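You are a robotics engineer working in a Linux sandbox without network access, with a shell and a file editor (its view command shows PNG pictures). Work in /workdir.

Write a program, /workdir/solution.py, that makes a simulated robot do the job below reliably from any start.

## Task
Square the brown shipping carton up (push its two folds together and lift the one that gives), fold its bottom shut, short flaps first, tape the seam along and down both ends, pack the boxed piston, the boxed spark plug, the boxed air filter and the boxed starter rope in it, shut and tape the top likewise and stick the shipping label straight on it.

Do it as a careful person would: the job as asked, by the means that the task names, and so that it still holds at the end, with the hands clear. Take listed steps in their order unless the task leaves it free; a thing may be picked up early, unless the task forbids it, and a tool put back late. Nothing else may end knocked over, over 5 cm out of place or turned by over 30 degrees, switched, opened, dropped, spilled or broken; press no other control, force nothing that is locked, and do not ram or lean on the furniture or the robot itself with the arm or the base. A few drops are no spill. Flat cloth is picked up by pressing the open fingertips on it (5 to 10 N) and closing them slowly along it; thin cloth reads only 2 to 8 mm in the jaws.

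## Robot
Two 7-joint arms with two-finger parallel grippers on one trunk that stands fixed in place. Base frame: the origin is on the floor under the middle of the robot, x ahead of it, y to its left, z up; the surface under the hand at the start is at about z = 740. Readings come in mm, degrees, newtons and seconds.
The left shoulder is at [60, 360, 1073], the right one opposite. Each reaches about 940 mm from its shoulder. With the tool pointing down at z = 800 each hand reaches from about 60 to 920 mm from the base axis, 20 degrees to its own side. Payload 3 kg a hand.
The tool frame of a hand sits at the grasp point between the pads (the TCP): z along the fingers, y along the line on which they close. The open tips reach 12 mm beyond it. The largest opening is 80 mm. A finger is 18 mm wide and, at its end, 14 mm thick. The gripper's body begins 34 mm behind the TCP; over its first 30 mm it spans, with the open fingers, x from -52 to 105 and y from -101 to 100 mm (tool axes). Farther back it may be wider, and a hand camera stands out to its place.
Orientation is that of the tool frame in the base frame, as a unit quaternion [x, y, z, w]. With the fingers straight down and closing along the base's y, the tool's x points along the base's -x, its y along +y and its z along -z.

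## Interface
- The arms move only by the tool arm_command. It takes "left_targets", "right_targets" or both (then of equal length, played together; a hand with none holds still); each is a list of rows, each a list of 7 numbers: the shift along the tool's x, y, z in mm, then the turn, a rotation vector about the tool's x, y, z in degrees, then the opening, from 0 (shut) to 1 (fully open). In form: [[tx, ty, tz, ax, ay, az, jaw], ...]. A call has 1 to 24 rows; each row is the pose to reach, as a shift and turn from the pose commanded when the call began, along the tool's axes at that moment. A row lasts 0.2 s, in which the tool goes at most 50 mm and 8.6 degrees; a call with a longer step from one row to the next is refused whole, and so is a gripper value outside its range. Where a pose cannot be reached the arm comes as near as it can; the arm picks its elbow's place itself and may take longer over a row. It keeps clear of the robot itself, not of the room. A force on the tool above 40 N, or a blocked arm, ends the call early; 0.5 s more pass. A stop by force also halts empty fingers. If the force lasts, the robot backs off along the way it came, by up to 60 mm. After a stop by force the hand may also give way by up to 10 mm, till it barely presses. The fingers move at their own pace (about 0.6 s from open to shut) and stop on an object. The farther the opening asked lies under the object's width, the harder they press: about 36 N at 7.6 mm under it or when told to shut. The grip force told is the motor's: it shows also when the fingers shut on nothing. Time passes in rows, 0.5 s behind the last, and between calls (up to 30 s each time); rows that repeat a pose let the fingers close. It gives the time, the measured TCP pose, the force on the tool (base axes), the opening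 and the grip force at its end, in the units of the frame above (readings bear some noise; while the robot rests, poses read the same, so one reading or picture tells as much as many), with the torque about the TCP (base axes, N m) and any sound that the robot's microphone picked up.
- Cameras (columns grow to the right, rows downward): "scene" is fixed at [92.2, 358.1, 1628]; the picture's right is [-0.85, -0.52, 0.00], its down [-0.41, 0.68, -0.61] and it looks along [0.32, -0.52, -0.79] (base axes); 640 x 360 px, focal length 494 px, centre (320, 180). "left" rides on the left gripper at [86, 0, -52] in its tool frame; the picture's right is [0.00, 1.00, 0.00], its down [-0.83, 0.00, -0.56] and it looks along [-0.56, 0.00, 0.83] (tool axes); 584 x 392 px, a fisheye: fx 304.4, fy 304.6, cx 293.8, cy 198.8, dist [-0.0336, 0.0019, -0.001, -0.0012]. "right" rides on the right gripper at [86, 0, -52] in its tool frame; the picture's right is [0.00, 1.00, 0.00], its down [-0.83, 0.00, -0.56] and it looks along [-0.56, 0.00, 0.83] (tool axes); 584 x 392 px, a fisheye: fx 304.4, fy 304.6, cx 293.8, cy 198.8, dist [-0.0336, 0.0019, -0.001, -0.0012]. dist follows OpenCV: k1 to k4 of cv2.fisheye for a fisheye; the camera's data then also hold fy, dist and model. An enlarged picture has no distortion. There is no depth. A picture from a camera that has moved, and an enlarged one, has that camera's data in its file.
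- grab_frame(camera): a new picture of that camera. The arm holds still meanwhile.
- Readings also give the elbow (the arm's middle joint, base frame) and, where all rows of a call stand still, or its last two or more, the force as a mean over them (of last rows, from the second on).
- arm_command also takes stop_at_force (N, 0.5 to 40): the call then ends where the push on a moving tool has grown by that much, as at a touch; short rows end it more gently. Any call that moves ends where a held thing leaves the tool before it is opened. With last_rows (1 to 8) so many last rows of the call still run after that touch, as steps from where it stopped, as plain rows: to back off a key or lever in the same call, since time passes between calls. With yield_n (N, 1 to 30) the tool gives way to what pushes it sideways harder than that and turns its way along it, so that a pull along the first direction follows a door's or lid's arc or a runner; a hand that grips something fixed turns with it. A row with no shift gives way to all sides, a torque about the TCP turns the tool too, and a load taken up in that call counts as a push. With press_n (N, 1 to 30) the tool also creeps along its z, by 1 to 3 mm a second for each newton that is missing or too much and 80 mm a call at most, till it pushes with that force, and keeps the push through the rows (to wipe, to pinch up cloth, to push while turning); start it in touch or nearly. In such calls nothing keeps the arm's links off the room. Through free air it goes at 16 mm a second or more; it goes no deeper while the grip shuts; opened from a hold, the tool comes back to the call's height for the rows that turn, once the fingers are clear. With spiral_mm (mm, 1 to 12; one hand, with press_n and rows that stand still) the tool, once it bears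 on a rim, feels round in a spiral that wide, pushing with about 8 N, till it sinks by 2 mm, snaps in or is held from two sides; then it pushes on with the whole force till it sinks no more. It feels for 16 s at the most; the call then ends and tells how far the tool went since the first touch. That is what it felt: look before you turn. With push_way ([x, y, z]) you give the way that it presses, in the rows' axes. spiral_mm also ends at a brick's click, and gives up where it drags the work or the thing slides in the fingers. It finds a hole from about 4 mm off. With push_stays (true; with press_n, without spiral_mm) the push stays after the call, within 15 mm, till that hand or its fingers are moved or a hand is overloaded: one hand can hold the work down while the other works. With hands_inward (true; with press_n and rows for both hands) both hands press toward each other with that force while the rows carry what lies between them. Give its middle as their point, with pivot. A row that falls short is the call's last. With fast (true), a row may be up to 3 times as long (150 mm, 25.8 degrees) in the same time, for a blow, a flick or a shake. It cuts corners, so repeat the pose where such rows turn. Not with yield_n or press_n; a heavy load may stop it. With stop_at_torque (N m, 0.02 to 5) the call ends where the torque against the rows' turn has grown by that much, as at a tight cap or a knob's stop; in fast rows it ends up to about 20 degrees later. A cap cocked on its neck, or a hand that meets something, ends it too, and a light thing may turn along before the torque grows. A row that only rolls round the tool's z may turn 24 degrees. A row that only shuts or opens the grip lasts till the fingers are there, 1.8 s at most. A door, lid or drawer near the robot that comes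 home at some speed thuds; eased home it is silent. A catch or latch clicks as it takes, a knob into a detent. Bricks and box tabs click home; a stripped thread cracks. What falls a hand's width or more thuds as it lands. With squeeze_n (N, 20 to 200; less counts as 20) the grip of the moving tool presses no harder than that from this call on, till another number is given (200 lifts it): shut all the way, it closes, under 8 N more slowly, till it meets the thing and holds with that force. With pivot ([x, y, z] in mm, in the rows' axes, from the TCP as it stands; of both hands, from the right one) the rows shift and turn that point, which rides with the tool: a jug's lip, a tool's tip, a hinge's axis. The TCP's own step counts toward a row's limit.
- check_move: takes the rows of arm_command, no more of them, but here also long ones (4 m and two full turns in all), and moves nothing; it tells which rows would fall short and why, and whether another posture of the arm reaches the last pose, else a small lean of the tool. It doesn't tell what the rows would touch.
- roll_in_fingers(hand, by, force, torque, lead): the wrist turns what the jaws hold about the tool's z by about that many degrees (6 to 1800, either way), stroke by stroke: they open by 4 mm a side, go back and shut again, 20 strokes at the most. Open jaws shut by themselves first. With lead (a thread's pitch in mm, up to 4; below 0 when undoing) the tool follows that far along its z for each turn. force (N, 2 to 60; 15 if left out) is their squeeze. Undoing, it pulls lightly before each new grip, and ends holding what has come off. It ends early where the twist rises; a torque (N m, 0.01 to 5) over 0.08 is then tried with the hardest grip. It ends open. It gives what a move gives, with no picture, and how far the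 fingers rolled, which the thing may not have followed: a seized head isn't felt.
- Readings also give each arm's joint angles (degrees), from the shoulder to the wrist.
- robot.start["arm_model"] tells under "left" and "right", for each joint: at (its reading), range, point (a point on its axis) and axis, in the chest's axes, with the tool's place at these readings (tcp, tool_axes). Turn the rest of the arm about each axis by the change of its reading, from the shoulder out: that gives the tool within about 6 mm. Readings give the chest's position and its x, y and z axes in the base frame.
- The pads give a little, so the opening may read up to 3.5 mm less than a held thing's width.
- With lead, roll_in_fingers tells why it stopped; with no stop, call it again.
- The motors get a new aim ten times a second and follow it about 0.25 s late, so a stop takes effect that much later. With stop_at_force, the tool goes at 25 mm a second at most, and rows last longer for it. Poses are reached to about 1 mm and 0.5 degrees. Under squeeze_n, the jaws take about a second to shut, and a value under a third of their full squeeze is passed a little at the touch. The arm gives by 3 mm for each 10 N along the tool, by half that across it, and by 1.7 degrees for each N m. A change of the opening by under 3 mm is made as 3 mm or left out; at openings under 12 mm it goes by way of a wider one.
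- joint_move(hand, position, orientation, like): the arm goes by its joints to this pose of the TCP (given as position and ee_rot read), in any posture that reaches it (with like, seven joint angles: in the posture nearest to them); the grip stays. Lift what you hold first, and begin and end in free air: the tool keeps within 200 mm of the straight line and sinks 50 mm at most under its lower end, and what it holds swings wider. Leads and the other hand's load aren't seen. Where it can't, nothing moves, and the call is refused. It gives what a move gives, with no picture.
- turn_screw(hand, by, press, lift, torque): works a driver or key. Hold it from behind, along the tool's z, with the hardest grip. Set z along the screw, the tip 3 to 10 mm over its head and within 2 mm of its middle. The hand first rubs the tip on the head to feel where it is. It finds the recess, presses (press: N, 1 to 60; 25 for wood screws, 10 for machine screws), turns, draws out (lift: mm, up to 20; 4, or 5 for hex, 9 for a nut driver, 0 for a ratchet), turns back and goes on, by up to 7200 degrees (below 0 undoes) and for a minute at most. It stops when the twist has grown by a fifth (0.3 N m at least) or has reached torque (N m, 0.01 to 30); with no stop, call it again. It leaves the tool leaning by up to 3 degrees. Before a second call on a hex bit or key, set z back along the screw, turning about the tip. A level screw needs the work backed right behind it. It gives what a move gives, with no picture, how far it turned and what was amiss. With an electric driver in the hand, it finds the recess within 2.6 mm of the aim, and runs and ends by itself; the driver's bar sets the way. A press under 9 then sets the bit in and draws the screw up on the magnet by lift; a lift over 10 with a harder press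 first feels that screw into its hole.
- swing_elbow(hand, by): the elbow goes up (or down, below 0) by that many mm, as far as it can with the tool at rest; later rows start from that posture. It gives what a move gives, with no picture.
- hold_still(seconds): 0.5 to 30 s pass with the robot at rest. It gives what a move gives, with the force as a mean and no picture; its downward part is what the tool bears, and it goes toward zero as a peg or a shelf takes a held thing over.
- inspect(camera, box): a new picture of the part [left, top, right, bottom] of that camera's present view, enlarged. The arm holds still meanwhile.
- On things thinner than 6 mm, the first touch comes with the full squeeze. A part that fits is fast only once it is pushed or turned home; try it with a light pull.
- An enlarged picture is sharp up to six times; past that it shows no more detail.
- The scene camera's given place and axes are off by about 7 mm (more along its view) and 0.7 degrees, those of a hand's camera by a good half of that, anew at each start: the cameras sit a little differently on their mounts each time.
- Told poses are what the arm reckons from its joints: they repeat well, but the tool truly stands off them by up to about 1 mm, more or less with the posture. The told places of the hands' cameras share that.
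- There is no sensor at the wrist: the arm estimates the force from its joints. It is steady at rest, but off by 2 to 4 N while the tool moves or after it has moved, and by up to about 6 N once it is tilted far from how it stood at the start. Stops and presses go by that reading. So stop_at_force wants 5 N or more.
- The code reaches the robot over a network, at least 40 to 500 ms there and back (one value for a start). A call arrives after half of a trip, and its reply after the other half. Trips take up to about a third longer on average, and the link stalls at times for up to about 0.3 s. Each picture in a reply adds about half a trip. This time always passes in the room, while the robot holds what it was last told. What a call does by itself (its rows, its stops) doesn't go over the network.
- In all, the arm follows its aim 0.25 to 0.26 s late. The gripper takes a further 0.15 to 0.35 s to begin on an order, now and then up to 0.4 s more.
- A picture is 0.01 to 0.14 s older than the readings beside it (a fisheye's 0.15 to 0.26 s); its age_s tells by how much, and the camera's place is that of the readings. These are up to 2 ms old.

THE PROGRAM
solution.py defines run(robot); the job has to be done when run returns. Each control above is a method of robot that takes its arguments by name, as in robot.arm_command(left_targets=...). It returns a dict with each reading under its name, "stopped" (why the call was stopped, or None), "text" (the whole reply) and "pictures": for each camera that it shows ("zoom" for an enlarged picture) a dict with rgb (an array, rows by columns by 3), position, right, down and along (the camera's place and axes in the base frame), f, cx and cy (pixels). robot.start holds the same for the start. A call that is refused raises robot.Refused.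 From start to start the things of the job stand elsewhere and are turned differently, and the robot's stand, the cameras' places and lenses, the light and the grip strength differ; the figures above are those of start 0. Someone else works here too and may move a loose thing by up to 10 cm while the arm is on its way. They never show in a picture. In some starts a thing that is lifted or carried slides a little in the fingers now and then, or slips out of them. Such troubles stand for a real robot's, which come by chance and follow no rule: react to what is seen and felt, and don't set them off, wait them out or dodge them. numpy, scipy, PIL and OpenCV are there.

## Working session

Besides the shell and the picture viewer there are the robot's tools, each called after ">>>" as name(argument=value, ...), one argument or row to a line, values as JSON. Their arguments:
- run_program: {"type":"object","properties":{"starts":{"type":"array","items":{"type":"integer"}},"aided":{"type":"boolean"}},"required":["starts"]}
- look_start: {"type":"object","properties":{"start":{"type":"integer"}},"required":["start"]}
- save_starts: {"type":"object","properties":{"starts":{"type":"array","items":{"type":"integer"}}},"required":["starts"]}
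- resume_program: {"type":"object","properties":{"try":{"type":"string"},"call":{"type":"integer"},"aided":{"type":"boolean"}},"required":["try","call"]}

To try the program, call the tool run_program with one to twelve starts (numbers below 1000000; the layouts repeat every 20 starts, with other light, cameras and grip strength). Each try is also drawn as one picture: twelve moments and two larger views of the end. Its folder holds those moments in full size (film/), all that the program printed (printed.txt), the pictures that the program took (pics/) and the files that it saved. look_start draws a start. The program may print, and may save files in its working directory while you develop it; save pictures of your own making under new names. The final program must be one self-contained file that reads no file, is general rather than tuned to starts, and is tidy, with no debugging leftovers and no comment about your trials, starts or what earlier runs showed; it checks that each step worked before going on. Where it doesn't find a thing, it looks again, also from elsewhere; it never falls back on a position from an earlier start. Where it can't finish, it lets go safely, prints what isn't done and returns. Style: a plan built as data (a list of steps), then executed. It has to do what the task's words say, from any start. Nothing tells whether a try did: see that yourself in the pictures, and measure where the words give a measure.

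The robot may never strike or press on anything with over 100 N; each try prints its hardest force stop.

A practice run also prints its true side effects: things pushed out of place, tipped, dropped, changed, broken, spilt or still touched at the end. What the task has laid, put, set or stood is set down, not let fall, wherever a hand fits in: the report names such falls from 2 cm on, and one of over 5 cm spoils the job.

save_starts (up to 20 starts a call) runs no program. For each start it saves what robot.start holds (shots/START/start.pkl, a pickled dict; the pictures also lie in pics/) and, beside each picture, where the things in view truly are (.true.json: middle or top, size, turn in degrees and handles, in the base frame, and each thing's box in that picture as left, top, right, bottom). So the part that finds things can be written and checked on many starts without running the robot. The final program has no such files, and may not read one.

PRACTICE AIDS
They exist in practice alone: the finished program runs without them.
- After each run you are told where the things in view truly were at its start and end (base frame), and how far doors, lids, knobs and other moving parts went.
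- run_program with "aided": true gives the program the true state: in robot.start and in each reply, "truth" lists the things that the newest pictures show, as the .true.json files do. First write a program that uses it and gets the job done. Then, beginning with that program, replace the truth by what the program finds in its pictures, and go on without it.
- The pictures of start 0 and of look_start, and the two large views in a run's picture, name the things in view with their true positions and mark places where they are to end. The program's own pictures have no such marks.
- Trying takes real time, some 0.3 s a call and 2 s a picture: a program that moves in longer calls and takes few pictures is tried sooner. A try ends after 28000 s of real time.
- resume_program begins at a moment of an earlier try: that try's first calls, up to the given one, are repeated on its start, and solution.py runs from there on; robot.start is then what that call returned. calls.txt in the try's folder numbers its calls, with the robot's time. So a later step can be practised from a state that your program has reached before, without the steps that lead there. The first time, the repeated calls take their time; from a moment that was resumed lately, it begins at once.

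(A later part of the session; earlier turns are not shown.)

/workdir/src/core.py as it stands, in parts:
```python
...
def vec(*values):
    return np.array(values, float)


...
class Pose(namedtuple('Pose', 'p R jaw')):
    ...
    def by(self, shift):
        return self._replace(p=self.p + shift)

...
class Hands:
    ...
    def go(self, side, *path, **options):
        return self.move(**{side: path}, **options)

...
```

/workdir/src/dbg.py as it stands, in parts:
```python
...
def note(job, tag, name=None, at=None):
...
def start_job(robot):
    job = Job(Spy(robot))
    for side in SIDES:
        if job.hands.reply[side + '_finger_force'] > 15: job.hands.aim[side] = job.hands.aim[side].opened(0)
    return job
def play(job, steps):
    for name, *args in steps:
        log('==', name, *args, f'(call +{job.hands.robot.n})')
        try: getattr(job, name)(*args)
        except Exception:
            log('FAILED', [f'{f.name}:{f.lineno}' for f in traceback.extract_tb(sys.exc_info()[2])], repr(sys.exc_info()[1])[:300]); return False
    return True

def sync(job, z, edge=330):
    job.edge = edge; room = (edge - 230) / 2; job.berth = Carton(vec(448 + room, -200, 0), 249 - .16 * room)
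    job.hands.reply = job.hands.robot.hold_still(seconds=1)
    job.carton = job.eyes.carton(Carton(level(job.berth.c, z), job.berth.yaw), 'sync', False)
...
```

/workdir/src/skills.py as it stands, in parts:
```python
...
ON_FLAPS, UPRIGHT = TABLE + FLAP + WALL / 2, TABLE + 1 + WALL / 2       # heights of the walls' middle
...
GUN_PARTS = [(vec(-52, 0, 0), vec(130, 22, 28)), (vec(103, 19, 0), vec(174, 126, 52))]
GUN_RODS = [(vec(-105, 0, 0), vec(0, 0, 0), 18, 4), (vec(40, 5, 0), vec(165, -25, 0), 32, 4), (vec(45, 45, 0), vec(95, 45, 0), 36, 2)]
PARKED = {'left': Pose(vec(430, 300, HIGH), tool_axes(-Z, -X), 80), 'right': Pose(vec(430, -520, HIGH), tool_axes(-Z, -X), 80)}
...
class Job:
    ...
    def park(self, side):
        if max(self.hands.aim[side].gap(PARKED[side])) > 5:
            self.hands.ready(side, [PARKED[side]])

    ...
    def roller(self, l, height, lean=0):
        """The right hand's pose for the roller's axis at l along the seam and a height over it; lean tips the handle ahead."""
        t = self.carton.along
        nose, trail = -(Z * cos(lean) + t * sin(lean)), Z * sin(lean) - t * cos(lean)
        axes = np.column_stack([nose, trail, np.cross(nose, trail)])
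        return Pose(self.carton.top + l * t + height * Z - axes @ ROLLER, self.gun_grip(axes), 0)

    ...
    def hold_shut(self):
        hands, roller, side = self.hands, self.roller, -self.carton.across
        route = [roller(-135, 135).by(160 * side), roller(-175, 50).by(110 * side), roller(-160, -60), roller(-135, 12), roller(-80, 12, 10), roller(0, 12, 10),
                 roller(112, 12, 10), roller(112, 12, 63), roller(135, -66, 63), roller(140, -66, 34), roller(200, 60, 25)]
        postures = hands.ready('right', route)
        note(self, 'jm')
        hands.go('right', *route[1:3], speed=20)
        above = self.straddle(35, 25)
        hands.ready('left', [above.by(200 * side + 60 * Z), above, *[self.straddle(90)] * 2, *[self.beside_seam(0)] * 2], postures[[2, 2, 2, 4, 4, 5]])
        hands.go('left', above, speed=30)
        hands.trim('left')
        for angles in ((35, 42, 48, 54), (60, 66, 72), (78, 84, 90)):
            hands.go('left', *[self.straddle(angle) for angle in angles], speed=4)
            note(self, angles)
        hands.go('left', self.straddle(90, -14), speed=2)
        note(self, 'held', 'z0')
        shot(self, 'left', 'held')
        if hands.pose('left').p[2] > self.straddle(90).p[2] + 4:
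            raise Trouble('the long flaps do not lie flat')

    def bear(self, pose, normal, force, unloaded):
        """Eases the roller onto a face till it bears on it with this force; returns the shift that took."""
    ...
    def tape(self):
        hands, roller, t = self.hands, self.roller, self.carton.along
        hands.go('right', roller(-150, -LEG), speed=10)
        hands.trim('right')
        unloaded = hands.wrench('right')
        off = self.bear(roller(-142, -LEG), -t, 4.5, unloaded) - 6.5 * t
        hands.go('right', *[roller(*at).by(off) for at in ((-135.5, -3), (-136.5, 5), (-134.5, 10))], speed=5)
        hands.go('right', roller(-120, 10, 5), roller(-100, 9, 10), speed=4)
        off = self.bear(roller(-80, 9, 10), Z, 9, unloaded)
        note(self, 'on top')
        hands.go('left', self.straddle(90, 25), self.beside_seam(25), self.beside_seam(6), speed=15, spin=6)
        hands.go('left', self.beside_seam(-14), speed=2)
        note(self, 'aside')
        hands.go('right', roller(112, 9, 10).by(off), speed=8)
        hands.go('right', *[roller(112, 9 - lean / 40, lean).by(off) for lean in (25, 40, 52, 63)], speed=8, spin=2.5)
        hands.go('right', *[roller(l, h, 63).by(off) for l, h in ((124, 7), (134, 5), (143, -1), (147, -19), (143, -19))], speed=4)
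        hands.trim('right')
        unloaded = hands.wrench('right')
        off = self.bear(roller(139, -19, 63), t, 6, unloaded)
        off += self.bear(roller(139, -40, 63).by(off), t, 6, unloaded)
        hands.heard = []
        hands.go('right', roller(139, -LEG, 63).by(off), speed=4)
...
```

```bash
cd /workdir && cat src/dbg.py src/eyes_truth.py src/mk dev/mock.py dev/mockeyes.py tmp/plan.py tmp/r.py dev/mall dev/lg dev/mv dev/extra.json; wc dev/model.py
```

```text
import sys, pickle, builtins, traceback
from PIL import Image
np.set_printoptions(precision=1, suppress=True, linewidth=200)
_LOG = open('log.txt', 'w')
def log(*a): builtins.print(*a, file=_LOG, flush=True)
def truth(rep):
    t = rep.get('truth')
    if isinstance(t, dict): t = t['things']
    return {x['name']: x for x in t or []}
def angles(T):
    c = T.get('brown shipping carton')
    return (f"{c['centre']} {c['yaw']:.0f} {c['tilt']} " if c else '') + ' '.join(sorted(''.join(w[0] for w in n.split()[3:]).rstrip('f') + f"={t['now']:.0f}" for n, t in T.items() if 'now' in t and n.split()[3:] not in (['back', 'wall'],) and (abs(t['now']) > 3.5)))
class Spy:
    def __init__(s, robot):
        s._r = robot; s.start = dict(robot.start); s.Refused = robot.Refused; s.n = 0
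        if 'arm_model' not in s.start: s.start['arm_model'] = MODEL['arm_model']; s.start['chest position'] = MODEL['chest position']
    def __getattr__(s, k):
        f = getattr(s._r, k)
        def call(**kw):
            r = f(**kw); s.n += 1
            if k == 'joint_move': log('   jm', kw['hand'], vec(*r[kw['hand'] + '_joint angles']).round())
            for l in r['text'].split('\n'):
                if l and (('heard' in l) or 'leant' in l or 'out of reach' in l): log('   >', l[:150])
            if r.get('stopped') and 'as much as' not in r['stopped']: log('   STOP', r['stopped'][:110])
            return r
        return call
NOTE = True
def note(job, tag, name=None, at=None):
    h = job.hands; r = h.reply; s = f"[{r['time']:.0f}] {tag}"
    for side in SIDES:
        if h.aim[side].p[2] < HIGH - 5 or h.aim[side].jaw == 0: s += f" | {side[0]} d{h.pose(side).p - h.aim[side].p} F{h.force(side)} w{r[side + '_gripper_width']}"
    if NOTE:
        rep = h.robot.grab_frame(camera='scene'); s += ' | ' + angles(truth(rep))
        if name:
            pic = rep['pictures']['scene']; d = (job.carton.c if at is None else at) - pic['position']; k = pic['f'] / (d @ pic['along'])
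            u, v, w = pic['cx'] + k * (d @ pic['right']), pic['cy'] + k * (d @ pic['down']), 220 * k
            z = h.robot.inspect(camera='scene', box=[int(max(0, u - w)), int(max(0, v - w)), int(min(640, u + w)), int(min(360, v + w))])
            Image.fromarray(z['pictures']['zoom']['rgb']).save(name + '.png')
    log(s)
def start_job(robot):
    job = Job(Spy(robot))
    for side in SIDES:
        if job.hands.reply[side + '_finger_force'] > 15: job.hands.aim[side] = job.hands.aim[side].opened(0)
    return job
def play(job, steps):
    for name, *args in steps:
        log('==', name, *args, f'(call +{job.hands.robot.n})')
        try: getattr(job, name)(*args)
        except Exception:
            log('FAILED', [f'{f.name}:{f.lineno}' for f in traceback.extract_tb(sys.exc_info()[2])], repr(sys.exc_info()[1])[:300]); return False
    return True

def sync(job, z, edge=330):
    job.edge = edge; room = (edge - 230) / 2; job.berth = Carton(vec(448 + room, -200, 0), 249 - .16 * room)
    job.hands.reply = job.hands.robot.hold_still(seconds=1)
    job.carton = job.eyes.carton(Carton(level(job.berth.c, z), job.berth.yaw), 'sync', False)
def shot(job, side, name):
    rep = job.hands.robot.grab_frame(camera=side); Image.fromarray(rep['pictures'][side]['rgb']).save(name + '.png')
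    T = truth(rep); T.update(truth(job.hands.robot.grab_frame(camera='scene')))
    pickle.dump((rep['pictures'][side], T, job.hands.pose(side)._asdict()), open(f'w_{name}.pkl', 'wb'))
def peek(job, side, eye, target, name, half=110):
    """debug: look at target, save the picture and an enlargement"""
    h = job.hands; best = None; other = SIDES[side == 'left']; ob = h.arms[other].balls(h.joints(other)[None])[0]
    for dn in (-Z, Z, X, -X, Y, -Y):
        if abs(dn @ unit(target - eye)) > .9: continue
        pose = looking(eye, target, dn).opened(h.aim[side].jaw if h.aim[side].jaw > 0 else 80)
        m = h.arms[side].best_posture([pose.at(max(HIGH, pose.p[2])), pose], h.joints(side), [ob, ob])[1]
        if pose.p[2] < 800: m = -99
        if best is None or min(m, 12) > min(best[0], 12) + .1: best = (m, pose)
    pose = best[1]; log('   peek', name, best[0])
    if best[0] < 0: return
    h.ready(side, [pose.at(max(HIGH, pose.p[2])), pose]); h.go(side, pose, speed=30)
    rep = h.robot.grab_frame(camera=side); Image.fromarray(rep['pictures'][side]['rgb']).save(name + '.png')
    z = h.robot.inspect(camera=side, box=[int(294 - 1.5 * half), 199 - half, int(294 + 1.5 * half), 199 + half])
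    Image.fromarray(z['pictures']['zoom']['rgb']).save(name + '_z.png')
    pickle.dump((rep['pictures'][side], z['pictures']['zoom'], truth(rep)), open(f'w_{name}.pkl', 'wb'))
    job.lift(side)
CAMERA_AT = vec(86, 0, -52)
CAMERA_AXES = np.column_stack([Y, vec(-.827, 0, -.562), vec(-.562, 0, .827)])
def looking(eye, target, down):
    z = unit(target - eye); y = unit(down - z * (down @ z))
    R = np.column_stack([np.cross(y, z), y, z]) @ CAMERA_AXES.T
    return Pose(eye - R @ CAMERA_AT, R, 80)
class Eyes:
    def __init__(self, robot, hands):
        self.robot, self.hands, self.n = robot, hands, 0
    def shot(self, side, pose, tag):
        self.hands.ready(side, [pose])
        rep = self.robot.grab_frame(camera=side); T = truth(rep); self.n += 1
        pickle.dump((rep['pictures'][side], T, self.hands.pose(side)._asdict()), open(f'v{self.n:02d}_{tag}.pkl', 'wb'))
        return T
    def thing(self, t):
        if t['name'] == 'red tape gun': return Thing(vec(*t['centre']) + turn(Z, t['yaw']) @ vec(-37.1, -16.9, 0), t['yaw'], vec(0, 0, 0))
        return Thing(vec(*t['centre']), t['yaw'], vec(*t['size']))
    def survey(self):
        T = self.shot('right', looking(vec(430, -450, 1260), vec(560, -450, 740), X), 'survey')
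        T.update(self.shot('left', looking(vec(450, 200, 1260), vec(580, 200, 740), X), 'survey'))
        return T['red tape gun']['centre'][0] - 214, {k.split()[-1]: self.thing(t) for k, t in T.items() if 'carton' not in k and 'leaflet' not in k}
    def flat_carton(self):
        T = self.shot('right', looking(vec(430, -200, 1260), vec(560, -200, 740), X), 'flat'); w = T['brown shipping carton back wall']
        yaw = yaw_of(vec(-w['axis'][1], w['axis'][0])) % 360; c = level(vec(*w['centre']) - 85 * heading(yaw), TABLE + 5)
        log('   flat', c, round(yaw, 1))
        return Thing(c, yaw, vec(410, 272, 10))
    def carton(self, guess, state, move=True):
        T = self.shot('right', looking(vec(min(guess.c[0] - 50, 480), guess.c[1], 1300), guess.c + 100 * Z, X), state.replace(' ', '_')) if move else {}
        T.update(truth(self.robot.grab_frame(camera='scene')))
        g = lambda n, k='centre': vec(*T['brown shipping carton' + n][k]) if 'brown shipping carton' + n in T else None
        pairs = [(g(' left wall'), g(' right wall')), (g(''), g(' back wall'))]
        if state != 'lying': pairs += [(g(f' {a} {e} flap', 'pivot'), g(f' {b} {e} flap', 'pivot')) for a, b in (('left', 'right'), ('front', 'back')) for e in ('top', 'bottom')]
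        cs = [(a + b) / 2 for a, b in pairs if a is not None and b is not None]
        c = np.mean(cs, 0) if cs else vec(*T['brown shipping carton inside']['top'])
        t = T.get('brown shipping carton') or T.get('brown shipping carton inside')
        yaw = t['yaw'] if t else next(yaw_of(v['axis']) for k, v in T.items() if 'flap' in k)
        log('   saw', state, 'off', (c - guess.c)[:2], round(wrap(yaw - guess.yaw, 90), 1), angles(T))
        return Carton(level(c, guess.c[2]), guess.yaw + wrap(yaw - guess.yaw, 90))
    def gun(self):
        return self.thing(self.shot('right', looking(vec(470, -490, 1200), vec(550, -490, 740), X), 'gun')['red tape gun'])
    def items(self):
        T = self.shot('left', looking(vec(450, 200, 1260), vec(580, 200, 740), X), 'items')
        return {k.split()[-1]: self.thing(t) for k, t in T.items() if 'carton' not in k and 'leaflet' not in k and 'gun' not in k and t['centre'][1] > -60}
    def label(self):
        return self.items()['label']
#!/bin/bash
# usage: src/mk eyesfile runfile
cd /workdir; cat src/core.py dev/model.py src/dbg.py src/$1 src/skills.py $2 > solution.py; python3 -m py_compile solution.py && echo ok
"""usage: python3 dev/mock.py layouts... ; kinematic dry run of the plan in tmp/plan.py"""
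import sys, os, pickle, json, glob, builtins, traceback, time
os.chdir('/workdir/tmp')
exec(open('/workdir/src/core.py').read())
np.set_printoptions(precision=0, suppress=True, linewidth=200)
V = os.environ.get('V')
def log(*a):
    if V: print(*a)
def note(*a, **k): pass
shot = note
CAMERA_AT = vec(86, 0, -52)
CAMERA_AXES = np.column_stack([Y, vec(-.827, 0, -.562), vec(-.562, 0, .827)])
def looking(eye, target, down):
    z = unit(target - eye); y = unit(down - z * (down @ z))
    R = np.column_stack([np.cross(y, z), y, z]) @ CAMERA_AXES.T
    return Pose(eye - R @ CAMERA_AT, R, 80)
def layout(s):
    T = {}
    for f in glob.glob(f'/workdir/shots/{s}/pics/*.true.json'):
        d = json.load(open(f)); d = d['things'] if isinstance(d, dict) else d
        for t in d: T[t['name']] = t
    extra = json.load(open('/workdir/dev/extra.json')).get(str(s), {})
    T.update(extra); return T
def boxpts(x0, x1, y0, y1, z0, z1, n=(3, 3, 3)): return [(x, y, z) for x in np.linspace(x0, x1, n[0]) for y in np.linspace(y0, y1, n[1]) for z in np.linspace(z0, z1, n[2])]
BODY = np.array(boxpts(-20, 20, -100, 100, -36, -100, (2, 11, 3)) + boxpts(-52, -28, -16, 16, -46, -82, (2, 2, 2)) + [(x, y, z) for y in (-13, 13) for x, z in ((78, -48), (95, -59), (115, -72), (105, -90))])
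def mock_points(jaw): return np.vstack([BODY] + [boxpts(-8.7, 8.7, s * jaw / 2, s * (jaw / 2 + 13.5), 12.4, -20, (2, 2, 2)) for s in (-1, 1)])
class Robot:
    class Refused(Exception): pass
    def __init__(s, n):
        s.start = pickle.load(open(f'/workdir/shots/{n}/start.pkl', 'rb')); s.T = layout(n)
        s.arms = {k: Arm(s.start, k) for k in SIDES}; s.Q = {k: vec(*s.start[k + '_joint angles']) for k in SIDES}
        s.aim = {k: s.pose(k) for k in SIDES}; s.t = 0; s.reset(); s.calls = 0; s.jaw = {k: 80 for k in SIDES}
    def reset(s): s.worst = {'left': 99, 'right': 99, 'apart': 999, 'leaf': 999, 'obj': (999, '')}; s.jm = 0
    def pose(s, k):
        p, R, *_ = s.arms[k].forward(s.Q[k][None]); return Pose(p[0], R[0], 80)
    def reply(s, stopped=None, text='heard: snap'):
        r = dict(stopped=stopped, text=text, time=s.t); s.calls += 1
        for k in SIDES:
            q = s.pose(k); r[k + '_position'] = q.p; r[k + '_ee_rot'] = Rotation.from_matrix(q.R).as_quat(); r[k + '_gripper_width'] = s.jaw[k]
            r[k + '_wrist_force'] = vec(0, 0, 0); r[k + '_joint angles'] = s.Q[k]; r[k + '_finger_force'] = 0; r[k + '_torque'] = vec(0, 0, 0)
        return r
    def check(s):
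        B = {k: s.hands.arms[k].balls(s.Q[k][None])[0] for k in SIDES}
        for k in SIDES:
            s.worst[k] = min(s.worst[k], s.hands.arms[k].comfort(s.Q[k][None], None)[0])
            c = B[k][:, :3]; r = B[k][:, 3]; x0 = s.edge + 415; h = np.clip(c[:, 2], 740, 1005)
            d = np.linalg.norm([np.maximum(0, x0 + (h - 740) * .3 - c[:, 0]), np.maximum(0, abs(c[:, 1] + 240) - 270), c[:, 2] - h], axis=0) - r
            if V == '2' and d.min() < min(0, s.worst['leaf']): print(k, d.argmin(), c[d.argmin()], s.Q[k])
            s.worst['leaf'] = min(s.worst['leaf'], d.min())
            q = s.pose(k); P = q.p + mock_points(s.jaw[k]) @ q.R.T
            for name, box in s.boxes.items():
                if (name.startswith('gun') or name == s.skip) and s.step in s.allowed: continue
                d = abs((P - box.c) @ box.axes) - box.size / 2; d = np.linalg.norm(np.maximum(d, 0), axis=1) + np.minimum(d.max(1), 0)
                e = abs((c[14:19] - box.c) @ box.axes) - box.size / 2; e = np.linalg.norm(np.maximum(e, 0), axis=1) - r[14:19]
                s.worst['obj'] = min(s.worst['obj'], (min(d.min(), e.min()), k[0] + ':' + name))
        s.worst['apart'] = min(s.worst['apart'], (cdist(B['left'][:, :3], B['right'][:, :3]) - B['right'][:, 3] - B['left'][:, 3:]).min())
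    def arm_command(s, **kw):
        rows = {k: kw[k + '_targets'] for k in SIDES if k + '_targets' in kw}; st = dict(s.aim); n = len(next(iter(rows.values()))); assert n <= 24
        for i in range(n):
            for k, rr in rows.items():
                row = np.array(rr[i]); q = Pose(st[k].p + st[k].R @ row[:3], st[k].R @ Rotation.from_rotvec(row[3:6], degrees=True).as_matrix(), 80)
                g = s.aim[k].gap(q); assert kw.get('fast') or (g[0] <= 50.01 and g[1] <= 8.61), g
                s.aim[k] = q; s.jaw[k] = row[6] * 80
                for _ in range(3): s.Q[k] = np.clip(s.arms[k].step(s.Q[k][None], q)[0][0], s.arms[k].low, s.arms[k].high)
                if max(s.pose(k).gap(q)) > 2: s.aim[k] = s.pose(k); return s.reply(None, 'out of reach')
            s.check(); s.t += .2
        s.t += .9
        return s.reply('as much as was asked' if 'stop_at_force' in kw else None)
    def joint_move(s, hand, position, orientation, like):
        q = Pose(vec(*position), Rotation.from_quat(orientation).as_matrix(), 80); Q = vec(*like)
        for _ in range(5): Q = s.arms[hand].step(Q[None], q)[0][0]
        Q0 = s.Q[hand]; keep = dict(s.worst)
        for k in np.linspace(0, 1, 9):
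            s.Q[hand] = Q0 + k * (Q - Q0); s.check()
        s.worst.update({k: keep[k] for k in SIDES})
        s.aim[hand] = q; s.jm += 1; s.t += 3.5; log('    jm', hand, Q); return s.reply()
    def hold_still(s, seconds): s.t += seconds; return s.reply()
NAMES = ['q1','q2','q3','q4','q5','q6','q7','sing','elbz','wall','wristz','mast','other']
def parts(arm, q, other=None):
    Q = q[None]; B = arm.balls(Q); centres, radii = B[..., :3], B[0, :, 3]; elbow, wrist = centres[:, 5:7].mean(1), centres[:, 14:16]
    m = [*np.minimum(Q - arm.low, arm.high - Q)[0], q[5] - 3, (elbow[0, 2] - 1020) / 4, (480 - elbow[0, 1]) / 3, (wrist[..., 2].min() - 820) / 2, (np.hypot(centres[..., 0], centres[..., 1]) - radii - 60).min() / 3,
         99 if other is None else (cdist(centres[0], other[:, :3]) - radii[:, None] - other[:, 3]).min() / 2]
    return f'{NAMES[int(np.argmin(m))]}={min(m):.0f}'
_bp = Arm.best_posture
def best_posture(self, path, now, others):
    tr, m = _bp(self, path, now, others)
    self.why = 'first pose unreachable' if tr is None else f'{m:.0f}: ' + ' '.join(parts(self, q, o) + ('' if max(Pose(*[a[0] for a in self.forward(q[None])[:2]], 0).gap(p)) < 2 else '(FAR)') for q, o, p in zip(tr, others, path)) + f' q0={tr[0]}'
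    if V and m < 8: print('      ', self.why)
    return tr, m
Arm.best_posture = best_posture
exec(open('/workdir/dev/mockeyes.py').read())
exec(open('/workdir/src/skills.py').read())
exec(open('/workdir/tmp/plan.py').read())
def dry(n, flat=None, steps=None):
    robot = Robot(n); robot.edge = robot.T['red tape gun']['centre'][0] - 214; job = Job(robot); robot.hands = job.hands; robot.boxes = job.eyes.boxes(); robot.skip = None; robot.allowed = ('take_gun', 'hold_shut', 'tape', 'put_gun_back', 'pack', 'label'); out = []; t0 = time.process_time()
    if flat: job.eyes.flat = Thing(vec(*flat[:2], 745), flat[2], vec(410, 272, 10)); robot.boxes = {}; robot.edge = 500
    res = []
    for name, *args in steps or STEPS:
        robot.reset(); bad = ''; robot.step = name
        try: getattr(job, name)(*args)
        except Trouble as e: bad = ' !!' + str(e) + ' @' + ','.join(f.name for f in traceback.extract_tb(e.__traceback__)[2:]) + ('\n      ' + job.hands.arms[str(e).split()[1]].why if 'posture' in str(e) else '')
        if name == 'make_room' and not bad: f0 = job.eyes.flat; job.eyes.flat = f = job.room_for_squaring(f0); out.append(f'{f0.c[:2]}{f0.yaw:.0f}>{(f.c - f0.c)[:2]}{f.yaw:.0f}')
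        w = robot.worst; msg = f"{name[:12]}[l{w['left']:.0f} r{w['right']:.0f} a{w['apart']:.0f} f{w['leaf']:.0f} {w['obj'][1]}{w['obj'][0]:.0f} j{robot.jm}]{bad}"
        if V or bad or min(w['left'], w['right']) < 6 or w['apart'] < 12 or w['leaf'] < 5 or w['obj'][0] < 6: out.append(msg)
        log(msg); res.append('X' if bad else f"{min(w['left'], w['right']):.0f}" + 'lr'[int(w['left'] > w['right'])])
        if bad: break
    if flat: return res
    print(n, f'e{robot.edge:.0f} t{robot.t:.0f}', *([] if V else out), flush=True)
for n in map(int, sys.argv[1:]): dry(n)
class Eyes:
    def __init__(s, robot, hands):
        s.T, s.hands = robot.T, hands; c = s.T['brown shipping carton']
        s.flat = Thing(level(vec(*c['centre']) + 85 * heading(c['yaw']), TABLE + 5), c['yaw'] % 360, vec(410, 272, 10))
    def thing(self, t):
        if t['name'] == 'red tape gun': return Thing(vec(*t['centre']) + turn(Z, t['yaw']) @ vec(-37.1, -16.9, 0), t['yaw'], vec(0, 0, 0))
        return Thing(vec(*t['centre']), t['yaw'], vec(*t['size']))
    def survey(s):
        s.hands.ready('right', [looking(vec(430, -450, 1260), vec(560, -450, 740), X)]); s.hands.ready('left', [looking(vec(450, 200, 1260), vec(580, 200, 740), X)])
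        return s.T['red tape gun']['centre'][0] - 214, {k.split()[-1]: s.thing(t) for k, t in s.T.items() if 'carton' not in k and 'leaflet' not in k}
    def flat_carton(s):
        s.hands.ready('right', [looking(vec(430, -200, 1260), vec(560, -200, 740), X)]); return s.flat
    def carton(s, guess, state):
        s.hands.ready('right', [looking(vec(min(guess.c[0] - 50, 480), guess.c[1], 1300), guess.c + 100 * Z, X)]); return guess
    def gun(s):
        s.hands.ready('right', [looking(vec(470, -490, 1200), vec(550, -490, 740), X)]); return s.thing(s.T['red tape gun'])
    def boxes(s):
        B = {k.split()[-1]: s.thing(t) for k, t in s.T.items() if 'carton' not in k and 'leaflet' not in k}
        g = B.pop('gun'); B['gunA'] = g.part(vec(-52, 0, 0), vec(130, 22, 28)); B['gunB'] = g.part(vec(71, 28, 0), vec(100, 100, 52)); B['gunC'] = g.part(vec(177, -32, 0), vec(24, 24, 52))
        return B
    def items(s):
        s.hands.ready('left', [looking(vec(450, 200, 1260), vec(580, 200, 740), X)]); return {}
    def label(s):
        s.items(); return s.thing(s.T['shipping label'])
def bear(self, pose, normal, force, unloaded):
    off = -normal * (3 if abs(normal[2]) < .5 else 0)
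    self.hands.go('right', pose.by(off)); return off
Job.bear = bear
def seal(z): return [('fold_short_flaps', z), ('fold_long_flaps', z), ('see_carton', z, 'longs'), ('take_gun',), ('hold_shut',), ('tape',), ('park', 'left'), ('put_gun_back',)]
STEPS=[('survey',), ('make_room',), ('square_up',), ('stand_up',)] + seal(ON_FLAPS) + [('turn_upright',)] + seal(UPRIGHT)
def pic(job, n): job.park('left'); note(job, n, n)
Job.pic = pic
def run(robot):
    job = start_job(robot); sync(job, UPRIGHT); job.things = {}
    play(job, [('pack', n) for n in ('piston', 'plug', 'filter', 'rope')] + [('pic', 'z1'), ('fold_short_flaps', UPRIGHT), ('fold_long_flaps', UPRIGHT), ('see_carton', UPRIGHT, 'longs'), ('take_gun',), ('hold_shut',), ('tape',), ('park', 'left'), ('put_gun_back',)])
    note(job, 'end', 'z9')
#!/bin/bash
cd /workdir; export OMP_NUM_THREADS=1 OPENBLAS_NUM_THREADS=1
(python3 dev/mock.py 0 1 2 3 4 5 6 7 8 9 > tmp/m1 2>&1 &  python3 dev/mock.py 10 11 12 13 14 15 16 17 18 19 > tmp/m2 2>&1; wait); cat tmp/m1 tmp/m2 | cut -c1-${1:-260}
#!/bin/bash
cd /workdir; d=$(ls -d runs/* | tail -1); echo $d; cut -c1-${2:-170} $d/log.txt | tail -${1:-40}
#!/bin/bash
cd /workdir; d=$(ls -d runs/* | tail -1); c=$1; s=$2; shift; shift; f=""; for x in "$@"; do f="$f $d/$x.png"; done; python3 tmp/mont.py tmp/a.png $c $s $f
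{"0": {"red tape gun": {"name": "red tape gun", "centre": [444, -506, 769], "yaw": 2, "size": [307, 125, 58]}}, "3": {"red tape gun": {"name": "red tape gun", "centre": [544, -456, 769], "yaw": 2, "size": [307, 125, 58]}}, "4": {"red tape gun": {"name": "red tape gun", "centre": [544, -506, 769], "yaw": 2, "size": [307, 125, 58]}}, "5": {"red tape gun": {"name": "red tape gun", "centre": [444, -456, 769], "yaw": 2, "size": [307, 125, 58]}}, "7": {"red tape gun": {"name": "red tape gun", "centre": [594, -456, 769], "yaw": 2, "size": [307, 125, 58]}}, "8": {"red tape gun": {"name": "red tape gun", "centre": [494, -506, 769], "yaw": 2, "size": [307, 125, 58]}}, "9": {"red tape gun": {"name": "red tape gun", "centre": [594, -506, 769], "yaw": 2, "size": [307, 125, 58]}}, "10": {"red tape gun": {"name": "red tape gun", "centre": [494, -506, 769], "yaw": 2, "size": [307, 125, 58]}}, "11": {"red tape gun": {"name": "red tape gun", "centre": [594, -456, 769], "yaw": 2, "size": [307, 125, 58]}}, "12": {"red tape gun": {"name": "red tape gun", "centre": [544, -506, 769], "yaw": 2, "size": [307, 125, 58]}}, "13": {"red tape gun": {"name": "red tape gun", "centre": [544, -506, 769], "yaw": 2, "size": [307, 125, 58]}}, "15": {"red tape gun": {"name": "red tape gun", "centre": [594, -506, 769], "yaw": 2, "size": [307, 125, 58]}}, "17": {"red tape gun": {"name": "red tape gun", "centre": [544, -506, 769], "yaw": 2, "size": [307, 125, 58]}}, "18": {"red tape gun": {"name": "red tape gun", "centre": [594, -506, 769], "yaw": 2, "size": [307, 125, 58]}}, "19": {"red tape gun": {"name": "red tape gun", "centre": [594, -506, 769], "yaw": 2, "size": [307, 125, 58]}}}   1  188 1487 dev/model.py
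```

```bash
cd /workdir && V=1 timeout 500 python3 dev/mock.py 3 2>&1 | tail -40; ls runs
```

```text
survey[l34 r55 a322 f222 l:label227 j0]
   slide [ 517. -138.  745.] 278.0 [-75. -15.   0.] 260.0
    jm right [-88.  43. 115. 122. -39.  82. -57.]
make_room[l24 r16 a102 f130 r:gunB33 j1]
    jm left [ 81. -12. -44. 119.  -9.  70. -59.]
square_up[l20 r16 a66 f186 l:rope22 j1]
    jm right [ -53.  -41.   36.  140.   23.   76. -106.]
stand_up[l23 r13 a251 f31 r:gunA30 j1]
    jm left [ 11. -33.  -1. 142.  -1.  71.  10.]
    jm right [-13.   1.  30.  94.   7. 110.  18.]
fold_short_f[l32 r15 a235 f167 r:gunB121 j2]
fold_long_fl[l32 r27 a256 f196 r:gunB212 j0]
see_carton[l32 r55 a311 f306 l:piston326 j0]
    jm right [  61.  -68.  -59.  139.  -62.   71. -153.]
take_gun[l32 r25 a348 f51 l:piston326 j1]
    jm right [ -35.   38.   82.   93.   29.   97. -100.]
       -3: mast=27 other=16 sing=27 other=7 mast=13 other=2 q0=[ 60.  -6.   6. 130.  17.  33. -34.]
hold_shut[l32 r37 a98 f89 r:feeder270 j1] !!the left arm has no posture for this @ready
      -3: mast=27 other=16 sing=27 other=7 mast=13 other=2 q0=[ 60.  -6.   6. 130.  17.  33. -34.]
3 e330 t266
002_start1
003_start1
004_start1
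005_start13
006_start13
007_start13
008_start13
009_start13
010_start13
011_start13
012_start13
013_start13
014_start33
014_start53
015_start33
016_start33
017_start33
018_start33
019_start33
020_start33
021_start33
022_start33
023_start33
024_start33
025_start33
026_start33
027_start33
028_start3
029_start3
030_start3
031_start3
032_start3
033_start3
034_start3
035_start3
036_start3
037_start3
038_start3
039_start3
040_start3
041_start3
042_start3
043_start3
044_start3
```

```bash
cd /workdir && python3 - <<'E'
import re
s=open('src/skills.py').read()
s=s.replace("GUN_RODS = [(vec(-105, 0, 0), vec(0, 0, 0), 18, 4), (vec(40, 5, 0), vec(165, -25, 0), 32, 4), (vec(45, 45, 0), vec(95, 45, 0), 36, 2)]",
"GUN_RODS = [(vec(-105, 0, 0), vec(0, 0, 0), 16, 4), (vec(40, 5, 0), vec(170, -25, 0), 26, 5), (vec(48, 48, 0), vec(95, 48, 0), 28, 2)]")
s=s.replace("roller(-135, 12), roller(-80, 12, 10), roller(0, 12, 10),","roller(-135, 12), roller(-100, 12), roller(0, 12, 10),")
s=s.replace("""        hands.go('right', roller(-120, 10, 5), roller(-100, 9, 10), speed=4)
        off = self.bear(roller(-80, 9, 10), Z, 9, unloaded)
""","""        hands.go('right', roller(-120, 10), speed=4)
        off = self.bear(roller(-100, 9), Z, 9, unloaded)
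""")
s=s.replace("hands.go('right', roller(112, 9, 10).by(off), speed=8)","hands.go('right', roller(-40, 9, 10).by(off), roller(112, 9, 10).by(off), speed=8)")
open('src/skills.py','w').write(s)
E
V=1 timeout 500 python3 dev/mock.py 3 2>&1 | tail -22
```

```text
    jm right [-116.   65.  129.  130.  -55.   79. -156.]
put_gun_back[l32 r25 a517 f49 l:piston326 j1]
    jm right [ 17.   1.  -1.  94.   7. 110.  17.]
       6: q4=33 q4=7 q4=13 q4=14 q4=12 q4=11 q4=16 q4=17 q4=12 q4=9 q4=6 q4=9 q4=16 q4=17 q4=17 q4=12 q7=6 q0=[ -7. -32.   1. 141.   1.  71. -67.]
    jm right [ -7. -32.   1. 141.   1.  71. -67.]
turn_upright[l26 r6 a240 f76 r:gunB29 j2]
    jm left [ 10. -33.  -1. 142.  -0.  71.  10.]
    jm right [ 17.   1.  -1.  93.   8. 111.  17.]
fold_short_f[l32 r6 a235 f142 r:gunB79 j2]
fold_long_fl[l32 r22 a256 f181 r:gunB147 j0]
see_carton[l32 r56 a310 f306 l:piston326 j0]
    jm right [  61.  -68.  -59.  139.  -62.   71. -153.]
take_gun[l32 r25 a348 f52 l:piston326 j1]
    jm right [-37.  54.  88. 102.  13.  87. -98.]
       4: sing=18 other=21 sing=18 sing=18 mast=4 other=4 q0=[ 43.   2.  24. 135.  21.  21. -38.]
    jm left [ 43.   2.  24. 135.  21.  21. -38.]
hold_shut[l17 r26 a42 f11 r:feeder204 j2]
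tape[l6 r15 a3 f12 r:feeder207 j0]
    jm left [ 11. -33.  -1. 142.  -1.  71.  10.]
park[l32 r39 a177 f263 r:gunB212 j1]
put_gun_back[l32 r25 a541 f49 l:piston326 j0]
3 e330 t620
```

```bash
cd /workdir && grep '==' runs/044_start3/log.txt; head -3 runs/044_start3/calls.txt; sed -n 218,226p runs/044_start3/calls.txt; wc -l runs/044_start3/calls.txt; grep -n "hold_still" runs/044_start3/calls.txt | head
```

```text
== pack piston (call +2)
== pack plug (call +31)
== pack filter (call +60)
== pack rope (call +87)
== pic z1 (call +114)
== fold_short_flaps 792.0 (call +118)
== fold_long_flaps 792.0 (call +158)
== see_carton 792.0 longs (call +180)
== take_gun (call +183)
== hold_shut (call +193)
== tape (call +209)
1 3.0 s arm_command
2 3.1 s grab_frame
3 4.8 s arm_command
218 400.2 s arm_command
219 404.2 s arm_command
220 404.4 s grab_frame
221 406.4 s inspect
222 408.1 s hold_still
223 408.2 s grab_frame
224 411.2 s joint_move
225 412.4 s arm_command
226 416.3 s arm_command
476 runs/044_start3/calls.txt
137:137 248.4 s hold_still
222:222 408.1 s hold_still
```

```bash
cd /workdir && cat > tmp/r.py <<'E'
def pic(job, n): job.park('left'); note(job, n, n)
Job.pic = pic
def run(robot):
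    job = start_job(robot); sync(job, UPRIGHT); job.things = {}
    play(job, [('fold_short_flaps', UPRIGHT), ('fold_long_flaps', UPRIGHT), ('see_carton', UPRIGHT, 'longs'), ('take_gun',), ('hold_shut',), ('tape',), ('park', 'left'), ('put_gun_back',)])
    note(job, 'end', 'z9')
E
src/mk eyes_truth.py tmp/r.py
```

```text
ok
```

>>> resume_program(
  try="044_start3",
  call=339,
  aided=true,
)

```text
start 3: the program ran to its end; ended at 835 s after 138 calls; force stops 0; side effects: none; picture: runs/045_start3/film.png
truly, at the start (base frame, mm): brown shipping carton middle [505.0, -54.0, 742.0], turned -82.0 degrees; boxed piston middle [410.0, 161.0, 768.0], turned -121.0 degrees; brown shipping carton inside top [461.0, -61.0, 828.0], turned -82.0 degrees; boxed spark plug middle [430.0, 283.0, 753.0], turned 68.0 degrees; boxed air filter middle [533.0, 198.0, 757.0], turned -176.0 degrees; boxed starter rope middle [553.0, 120.0, 755.0], turned 91.0 degrees; shipping label middle [633.0, 239.0, 815.0], turned -87.0 degrees; brown shipping carton back top flap middle [623.0, -209.0, 752.0], turned to 0.0 degrees (shut 90.0, open 0.0); brown shipping carton back wall middle [530.0, -222.0, 752.0], turned to 178.0 degrees (shut 90.0, open 0.0); label feeder middle [659.0, 240.0, 777.0], turned -87.0 degrees; brown shipping carton front top flap middle [598.0, -41.0, 742.0], turned to 0.0 degrees (shut 90.0, open 0.0); brown shipping carton back bottom flap middle [437.0, -236.0, 752.0], turned to 0.0 degrees (shut 90.0, open 0.0); brown shipping carton left top flap middle [589.0, -7.0, 749.0], turned to 0.0 degrees (shut 90.0, open 0.0); brown shipping carton left wall middle [500.0, -19.0, 749.0], turned to 2.0 degrees (shut 90.0, open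 0.0); brown shipping carton front bottom flap middle [413.0, -68.0, 742.0], turned to 0.0 degrees (shut 90.0, open 0.0); brown shipping carton left bottom flap middle [411.0, -32.0, 749.0], turned to 0.0 degrees (shut 90.0, open 0.0)
truly, at the end (base frame, mm): brown shipping carton middle [573.0, -248.0, 792.0], turned -121.0 degrees; shipping label middle [633.0, 239.0, 815.0], turned -87.0 degrees; brown shipping carton right top flap middle [457.0, -271.0, 839.0], turned to 90.0 degrees (shut 90.0, open 0.0); red tape gun middle [545.0, -454.0, 769.0], turned 2.0 degrees; brown shipping carton front top flap middle [536.0, -226.0, 843.0], turned to 90.2 degrees (shut 90.0, open 0.0); brown shipping carton right wall middle [435.0, -308.0, 792.0], turned to 89.4 degrees (shut 90.0, open 0.0); brown shipping carton back top flap middle [461.0, -182.0, 843.0], turned to 90.3 degrees (shut 90.0, open 0.0); label feeder middle [659.0, 240.0, 777.0], turned -87.0 degrees; brown shipping carton left top flap middle [540.0, -137.0, 839.0], turned to 90.0 degrees (shut 90.0, open 0.0)
truly, parts that move: brown shipping carton back top flap turns from 90 (shut) to 0 (open) degrees: 0 at the start, 0 to 90.3 on the way, 90.3 at the end; brown shipping carton back wall turns from 90 (shut) to 0 (open) degrees: 178 at the start, 90.6 to 178 on the way, 90.6 at the end; brown shipping carton front top flap turns from 90 (shut) to 0 (open) degrees: 0 at the start, -1.4 to 90.3 on the way, 90.2 at the end; brown shipping carton back bottom flap turns from 90 (shut) to 0 (open) degrees: 0 at the start, 0 to 90 on the way, 90 at the end; brown shipping carton left top flap turns from 90 (shut) to 0 (open) degrees: 0 at the start, -0.4 to 157 on the way, 90 at the end; brown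 shipping carton left wall turns from 90 (shut) to 0 (open) degrees: 2 at the start, 2 to 89.4 on the way, 89.4 at the end; brown shipping carton front bottom flap turns from 90 (shut) to 0 (open) degrees: 0 at the start, 0 to 90.2 on the way, 90 at the end; brown shipping carton left bottom flap turns from 90 (shut) to 0 (open) degrees: 0 at the start, 0 to 89.9 on the way, 89.8 at the end
```

```bash
cd /workdir && dev/lg 90 190
```

```text
runs/045_start3
   saw sync off [-1.5  0. ] -1.0 [573.0, -241.0, 792.0] -120 90 rw=88
== fold_short_flaps 792.0 (call +2)
   saw open off [-0.1  0. ] 0.0 [573.0, -241.0, 792.0] -120 90 lw=88 rw=88
[616] edge 0.9 | r d[0. 0. 0.] F[2.5 0.6 2.3] w0.0 | [572.0, -241.0, 792.0] -120 90 bb=90 fb=90 rb=90 rw=88
[622] tipped | r d[-0.5  0.3  1.2] F[1.2 2.1 4.8] w0.0 | [570.0, -248.0, 792.0] -121 90 bb=90 fb=90 rb=90 rt=78 rw=88
[631] led | r d[0.  0.7 1.8] F[1.7 2.6 8. ] w56.2 | [578.0, -235.0, 792.0] -120 90 bb=90 fb=90 rb=90 rt=140 rw=88
[633] pinched | r d[-1.3 -0.4  0.2] F[-0.4  3.4  1.2] w23.7 | [574.0, -246.0, 792.0] -122 90 bb=90 fb=90 rb=90 rt=154 rw=88
   saw one short off [ 1.6 -5. ] -3.0 [573.0, -249.0, 792.0] -123 90 lw=88 rt=85 rw=88
[647] edge 0.7 | r d[0. 0. 0.] F[0.2 0.7 0.5] w0.0 | [573.0, -249.0, 792.0] -123 90 bb=90 fb=90 lb=90 lw=88 rt=85
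[653] tipped | r d[-0.2  0.   0.8] F[0.8 2.1 6.1] w0.0 | [576.0, -239.0, 792.0] -121 90 bb=90 fb=90 lb=90 lt=78 lw=88 rt=84
[662] led | r d[-0.8 -1.1  1. ] F[-0.7  0.4  6.9] w56.6 | [565.0, -253.0, 792.0] -122 90 bb=90 fb=90 lb=90 lt=138 lw=88 rt=84
[664] pinched | r d[-0.2 -0.4  0. ] F[-0.2 -1.7  2.3] w21.1 | [565.0, -249.0, 792.0] -123 90 bb=90 fb=90 lb=90 lt=157 lw=88 rt=84
== fold_long_flaps 792.0 (call +42)
   saw shorts off [-4.6  4.8] 0.0 [568.0, -244.0, 792.0] -123 90 lt=85 lw=88 rt=84 rw=88
[678] edge 0.8 | r d[0. 0. 0.] F[1.9 2.2 5.7] w0.0 | [568.0, -244.0, 792.0] -123 90 bb=90 lt=85 lw=88 rb=90 rt=84 rw=88
[685] tipped | r d[ 1.7 -0.3  1. ] F[0.8 0.8 6.1] w0.0 | [563.0, -245.0, 792.0] -122 90 bb=90 bt=89 fb=90 lb=90 lt=90 lw=89 rt=90
   saw one long off [-4.6  0.8] 1.0 [563.0, -245.0, 792.0] -122 90 bt=44 lt=86 lw=89 rt=87 rw=89
[697] edge 0.6 | r d[0. 0. 0.] F[1.6 1.9 2.7] w0.0 | [563.0, -245.0, 792.0] -122 90 bt=44 fb=90 lb=90 lt=86 lw=89 rb=90 rt=87 rw=89
[704] tipped | r d[-0.1  0.9  1.4] F[-0.2  3.8  4.8] w0.0 | [572.0, -249.0, 792.0] -121 90 bb=90 bt=44 fb=90 ft=89 lb=90 lt=90 rb=90 rt=90
== see_carton 792.0 longs (call +68)
   saw longs off [ 8.9 -4.8] 1.0 [572.0, -249.0, 792.0] -121 90 bt=44 ft=44 lt=87 lw=89 rt=87 rw=89
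== take_gun (call +71)
   jm right [  59.  -65.  -58.  140.  -60.   69. -155.]
[726] gun | r d[-0.   0.1  0. ] F[1.8 1.7 3.4] w21.8 | [572.0, -249.0, 792.0] -121 90 bb=90 bt=44 fb=90 ft=44 rb=90 rt=87 rw=89
== hold_shut (call +81)
   jm right [-38.  54.  88. 102.  13.  85. -97.]
[738] jm | r d[ 0.3 -0.4  0.2] F[ 1.7  1.  -3.7] w21.8 | [572.0, -249.0, 792.0] -121 90 bt=44 ft=44 lt=87 lw=89 rt=87
[750] (35, 42, 48, 54) | l d[0.8 0.2 0.6] F[-2.  -0.6  2.2] w76.2 | r d[-0.2 -0.2 -0.3] F[ 3.   0.7 -2.1] w21.8 | [572.0, -249.0, 792.0] -121 90 bt=50 ft=51 lt=88 lw=89 rb=90 rt=88 rw=89
[752] (60, 66, 72) | l d[-0.3 -0.1  2.9] F[-1.9 -2.2  6.7] w43.3 | r d[-0.3 -0.2 -0.2] F[ 3.   0.7 -2.1] w21.8 | [573.0, -248.0, 792.0] -121 90 bb=90 bt=68 ft=68 lt=89 rb=90 rt=89 rw=89
[755] (78, 84, 90) | l d[ 0.6 -0.9  4.8] F[-0.3  0.3  5. ] w26.3 | r d[-0.2 -0.1 -0.2] F[ 3.1  1.  -2.2] w21.8 | [573.0, -248.0, 792.0] -121 90 bb=90 bt=85 fb=90 ft=85 rb=90 rt=90 rw=89
[757] held | l d[ 0.5 -0.8 11.4] F[-3.8  3.3 16.2] w26.3 | r d[-0.5  0.1 -0.1] F[ 3.   0.9 -2.2] w21.8 | [573.0, -248.0, 792.0] -121 90 bb=90 bt=90 fb=90 ft=90 rb=90 rt=90 rw=89
== tape (call +97)
   bear 0 -0.3 [-0.6  1.4  1.8]
   bear 3.0 0.0 [-0.9  0.9  2.1]
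   bear 6.0 1.1 [-0.8  1.6  1.5]
   bear 8.8 3.4 [1.4 3.1 1.4]
   > heard: rip
   bear 9.7 4.0 [1.3 4.3 1.4]
   > heard: snap, rip, rip
   > heard: rip, rip
   bear 0 9.8 [1.5 2.1 9.5]
[771] on top | l d[ 0.6 -0.9 11.4] F[-4.1  1.3 16.6] w26.3 | r d[-0.4  0.2  2.1] F[3.6 4.2 6.4] w21.8 | [573.0, -249.0, 792.0] -121 90 bt=90 ft=90 lb=90 lt=90 lw=89 rt=90 rw=89
[778] aside | l d[-0.1  0.1 11.8] F[-7.1  5.9 20.1] w29.6 | r d[-0.3  0.1  2. ] F[3.7 3.6 6.4] w21.8 | [573.0, -249.0, 792.0] -121 90 bt=90 ft=90 lb=90 lt=90 lw=89 rt=90 rw=89
   > heard: rip, rip, rip, rip
   > heard: rip, rip
   bear 0 0.5 [-0.5 -0.9 -0.5]
   bear 2.6 1.0 [-0.6 -1.1  0.1]
   > heard: rip
   bear 4.9 5.1 [-2.1 -5.3  1.3]
   bear 0 3.5 [-0.7 -2.1  2.4]
   > heard: rip
   bear 1.2 5.9 [-3.  -3.9  3.2]
   > heard: snap, rip
[802] down | l d[ 0.1 -0.4 11.8] F[-7.1  5.7 22. ] w29.6 | r d[-0.6 -1.2  0.1] F[-3.1 -4.2  1. ] w21.8 | [574.0, -249.0, 792.0] -121 90 bt=90 ft=90 lb=90 lt=90 lw=89 rt=90 rw=89
   > heard: rip, rip
[806] 50 | l d[ 0.1 -0.4 11.8] F[-7.4  5.8 22.5] w30.0 | r d[ 0.  -0.3 -0.3] F[-2.  -0.9 -3.5] w21.8 | [574.0, -249.0, 792.0] -121 90 bt=90 ft=90 lb=90 lt=90 lw=89 rt=90 rw=89
   > heard: snap
[811] off | l d[-0.  -0.5 11.7] F[-6.3  4.6 21.2] w30.0 | r d[0.2 0.2 0.1] F[ 1.   2.8 -5.2] w21.8 | [574.0, -249.0, 792.0] -121 90 bt=90 ft=90 lb=90 lt=90 lw=89 rt=90 rw=89
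== park left (call +127)
   jm left [ 11. -33.  -2. 142.  -1.  71.  10.]
== put_gun_back (call +129)
[828] gun down | r d[0. 0. 0.] F[-0.1  1.7 -0.8] w21.8 | [573.0, -248.0, 792.0] -121 90 bt=90 ft=90 lb=90 lt=90 lw=89 rt=90 rw=89
[834] end | [573.0, -248.0, 792.0] -121 90 bt=90 ft=90 lt=90 rt=90 rw=89
```

View /workdir/runs/045_start3/film.png

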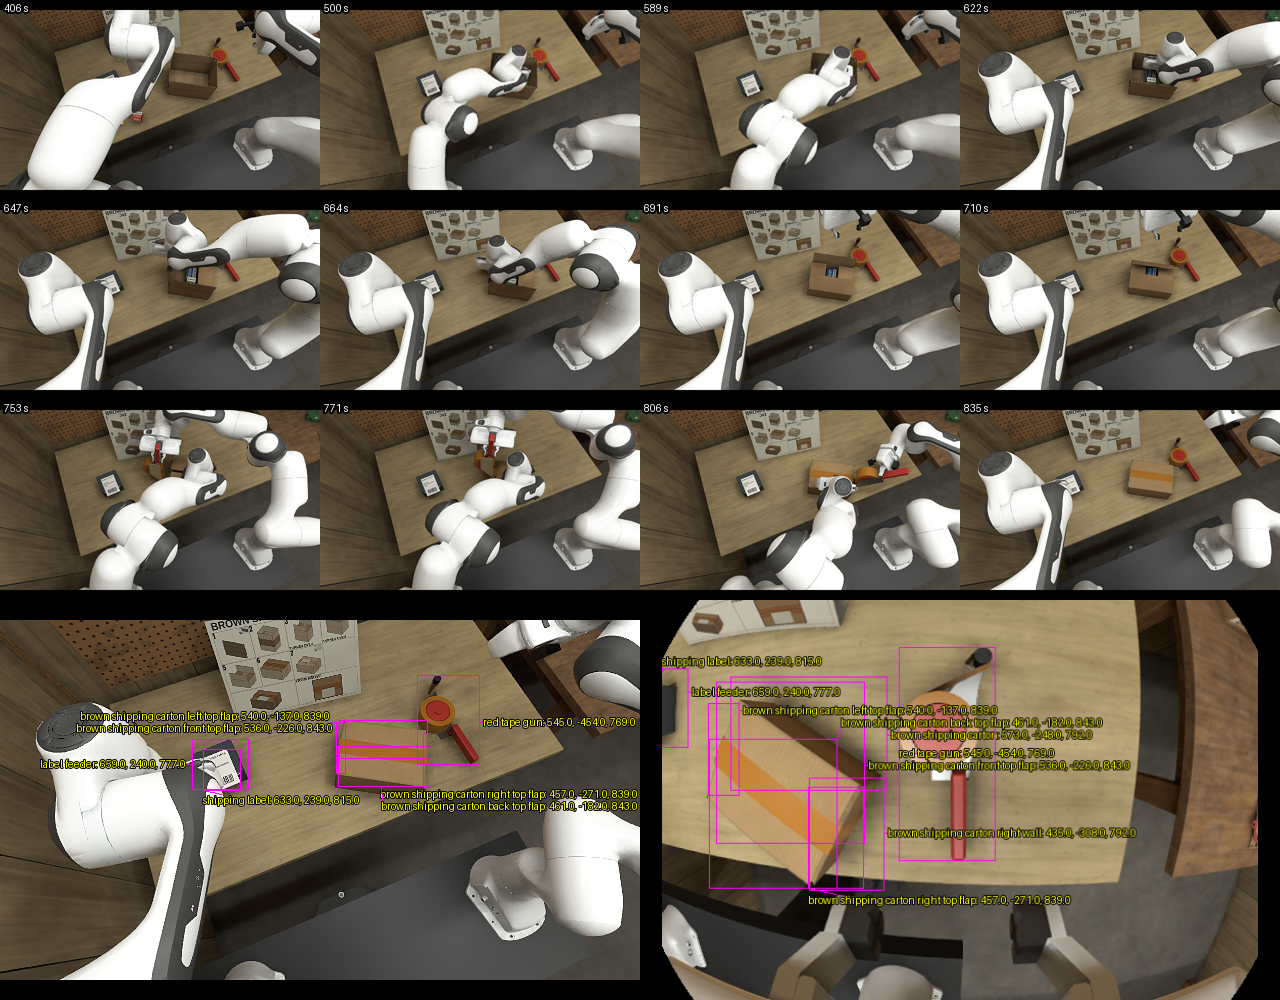

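```bash
cd /workdir && grep -n "heard" runs/042_start3/log.txt runs/041_start3/log.txt | cut -c1-100; ls runs/045_start3 runs/045_start3/film
```

```text
runs/042_start3/log.txt:8:   > heard: rip
runs/042_start3/log.txt:12:   > heard: rip
runs/042_start3/log.txt:15:   > heard: rip
runs/042_start3/log.txt:26:   > heard: snap
runs/041_start3/log.txt:17:   > heard: rip, rip
runs/041_start3/log.txt:18:   > heard: rip, rip
runs/041_start3/log.txt:19:   > heard: rip
runs/041_start3/log.txt:25:   > heard: rip, rip, rip
runs/041_start3/log.txt:27:   > heard: rip
runs/041_start3/log.txt:31:   > heard: rip
runs/041_start3/log.txt:35:   > heard: snap
runs/045_start3:
calls.txt
film
film.png
held.png
log.txt
pics
printed.txt
solution.py
v01_open.pkl
v02_one_short.pkl
v03_shorts.pkl
v04_one_long.pkl
v05_longs.pkl
v06_gun.pkl
w_held.pkl
z0.png
z9.png

runs/045_start3/film:
00_406s.png
01_500s.png
02_589s.png
03_622s.png
04_647s.png
05_664s.png
06_691s.png
07_710s.png
08_753s.png
09_771s.png
10_806s.png
11_835s.png
```

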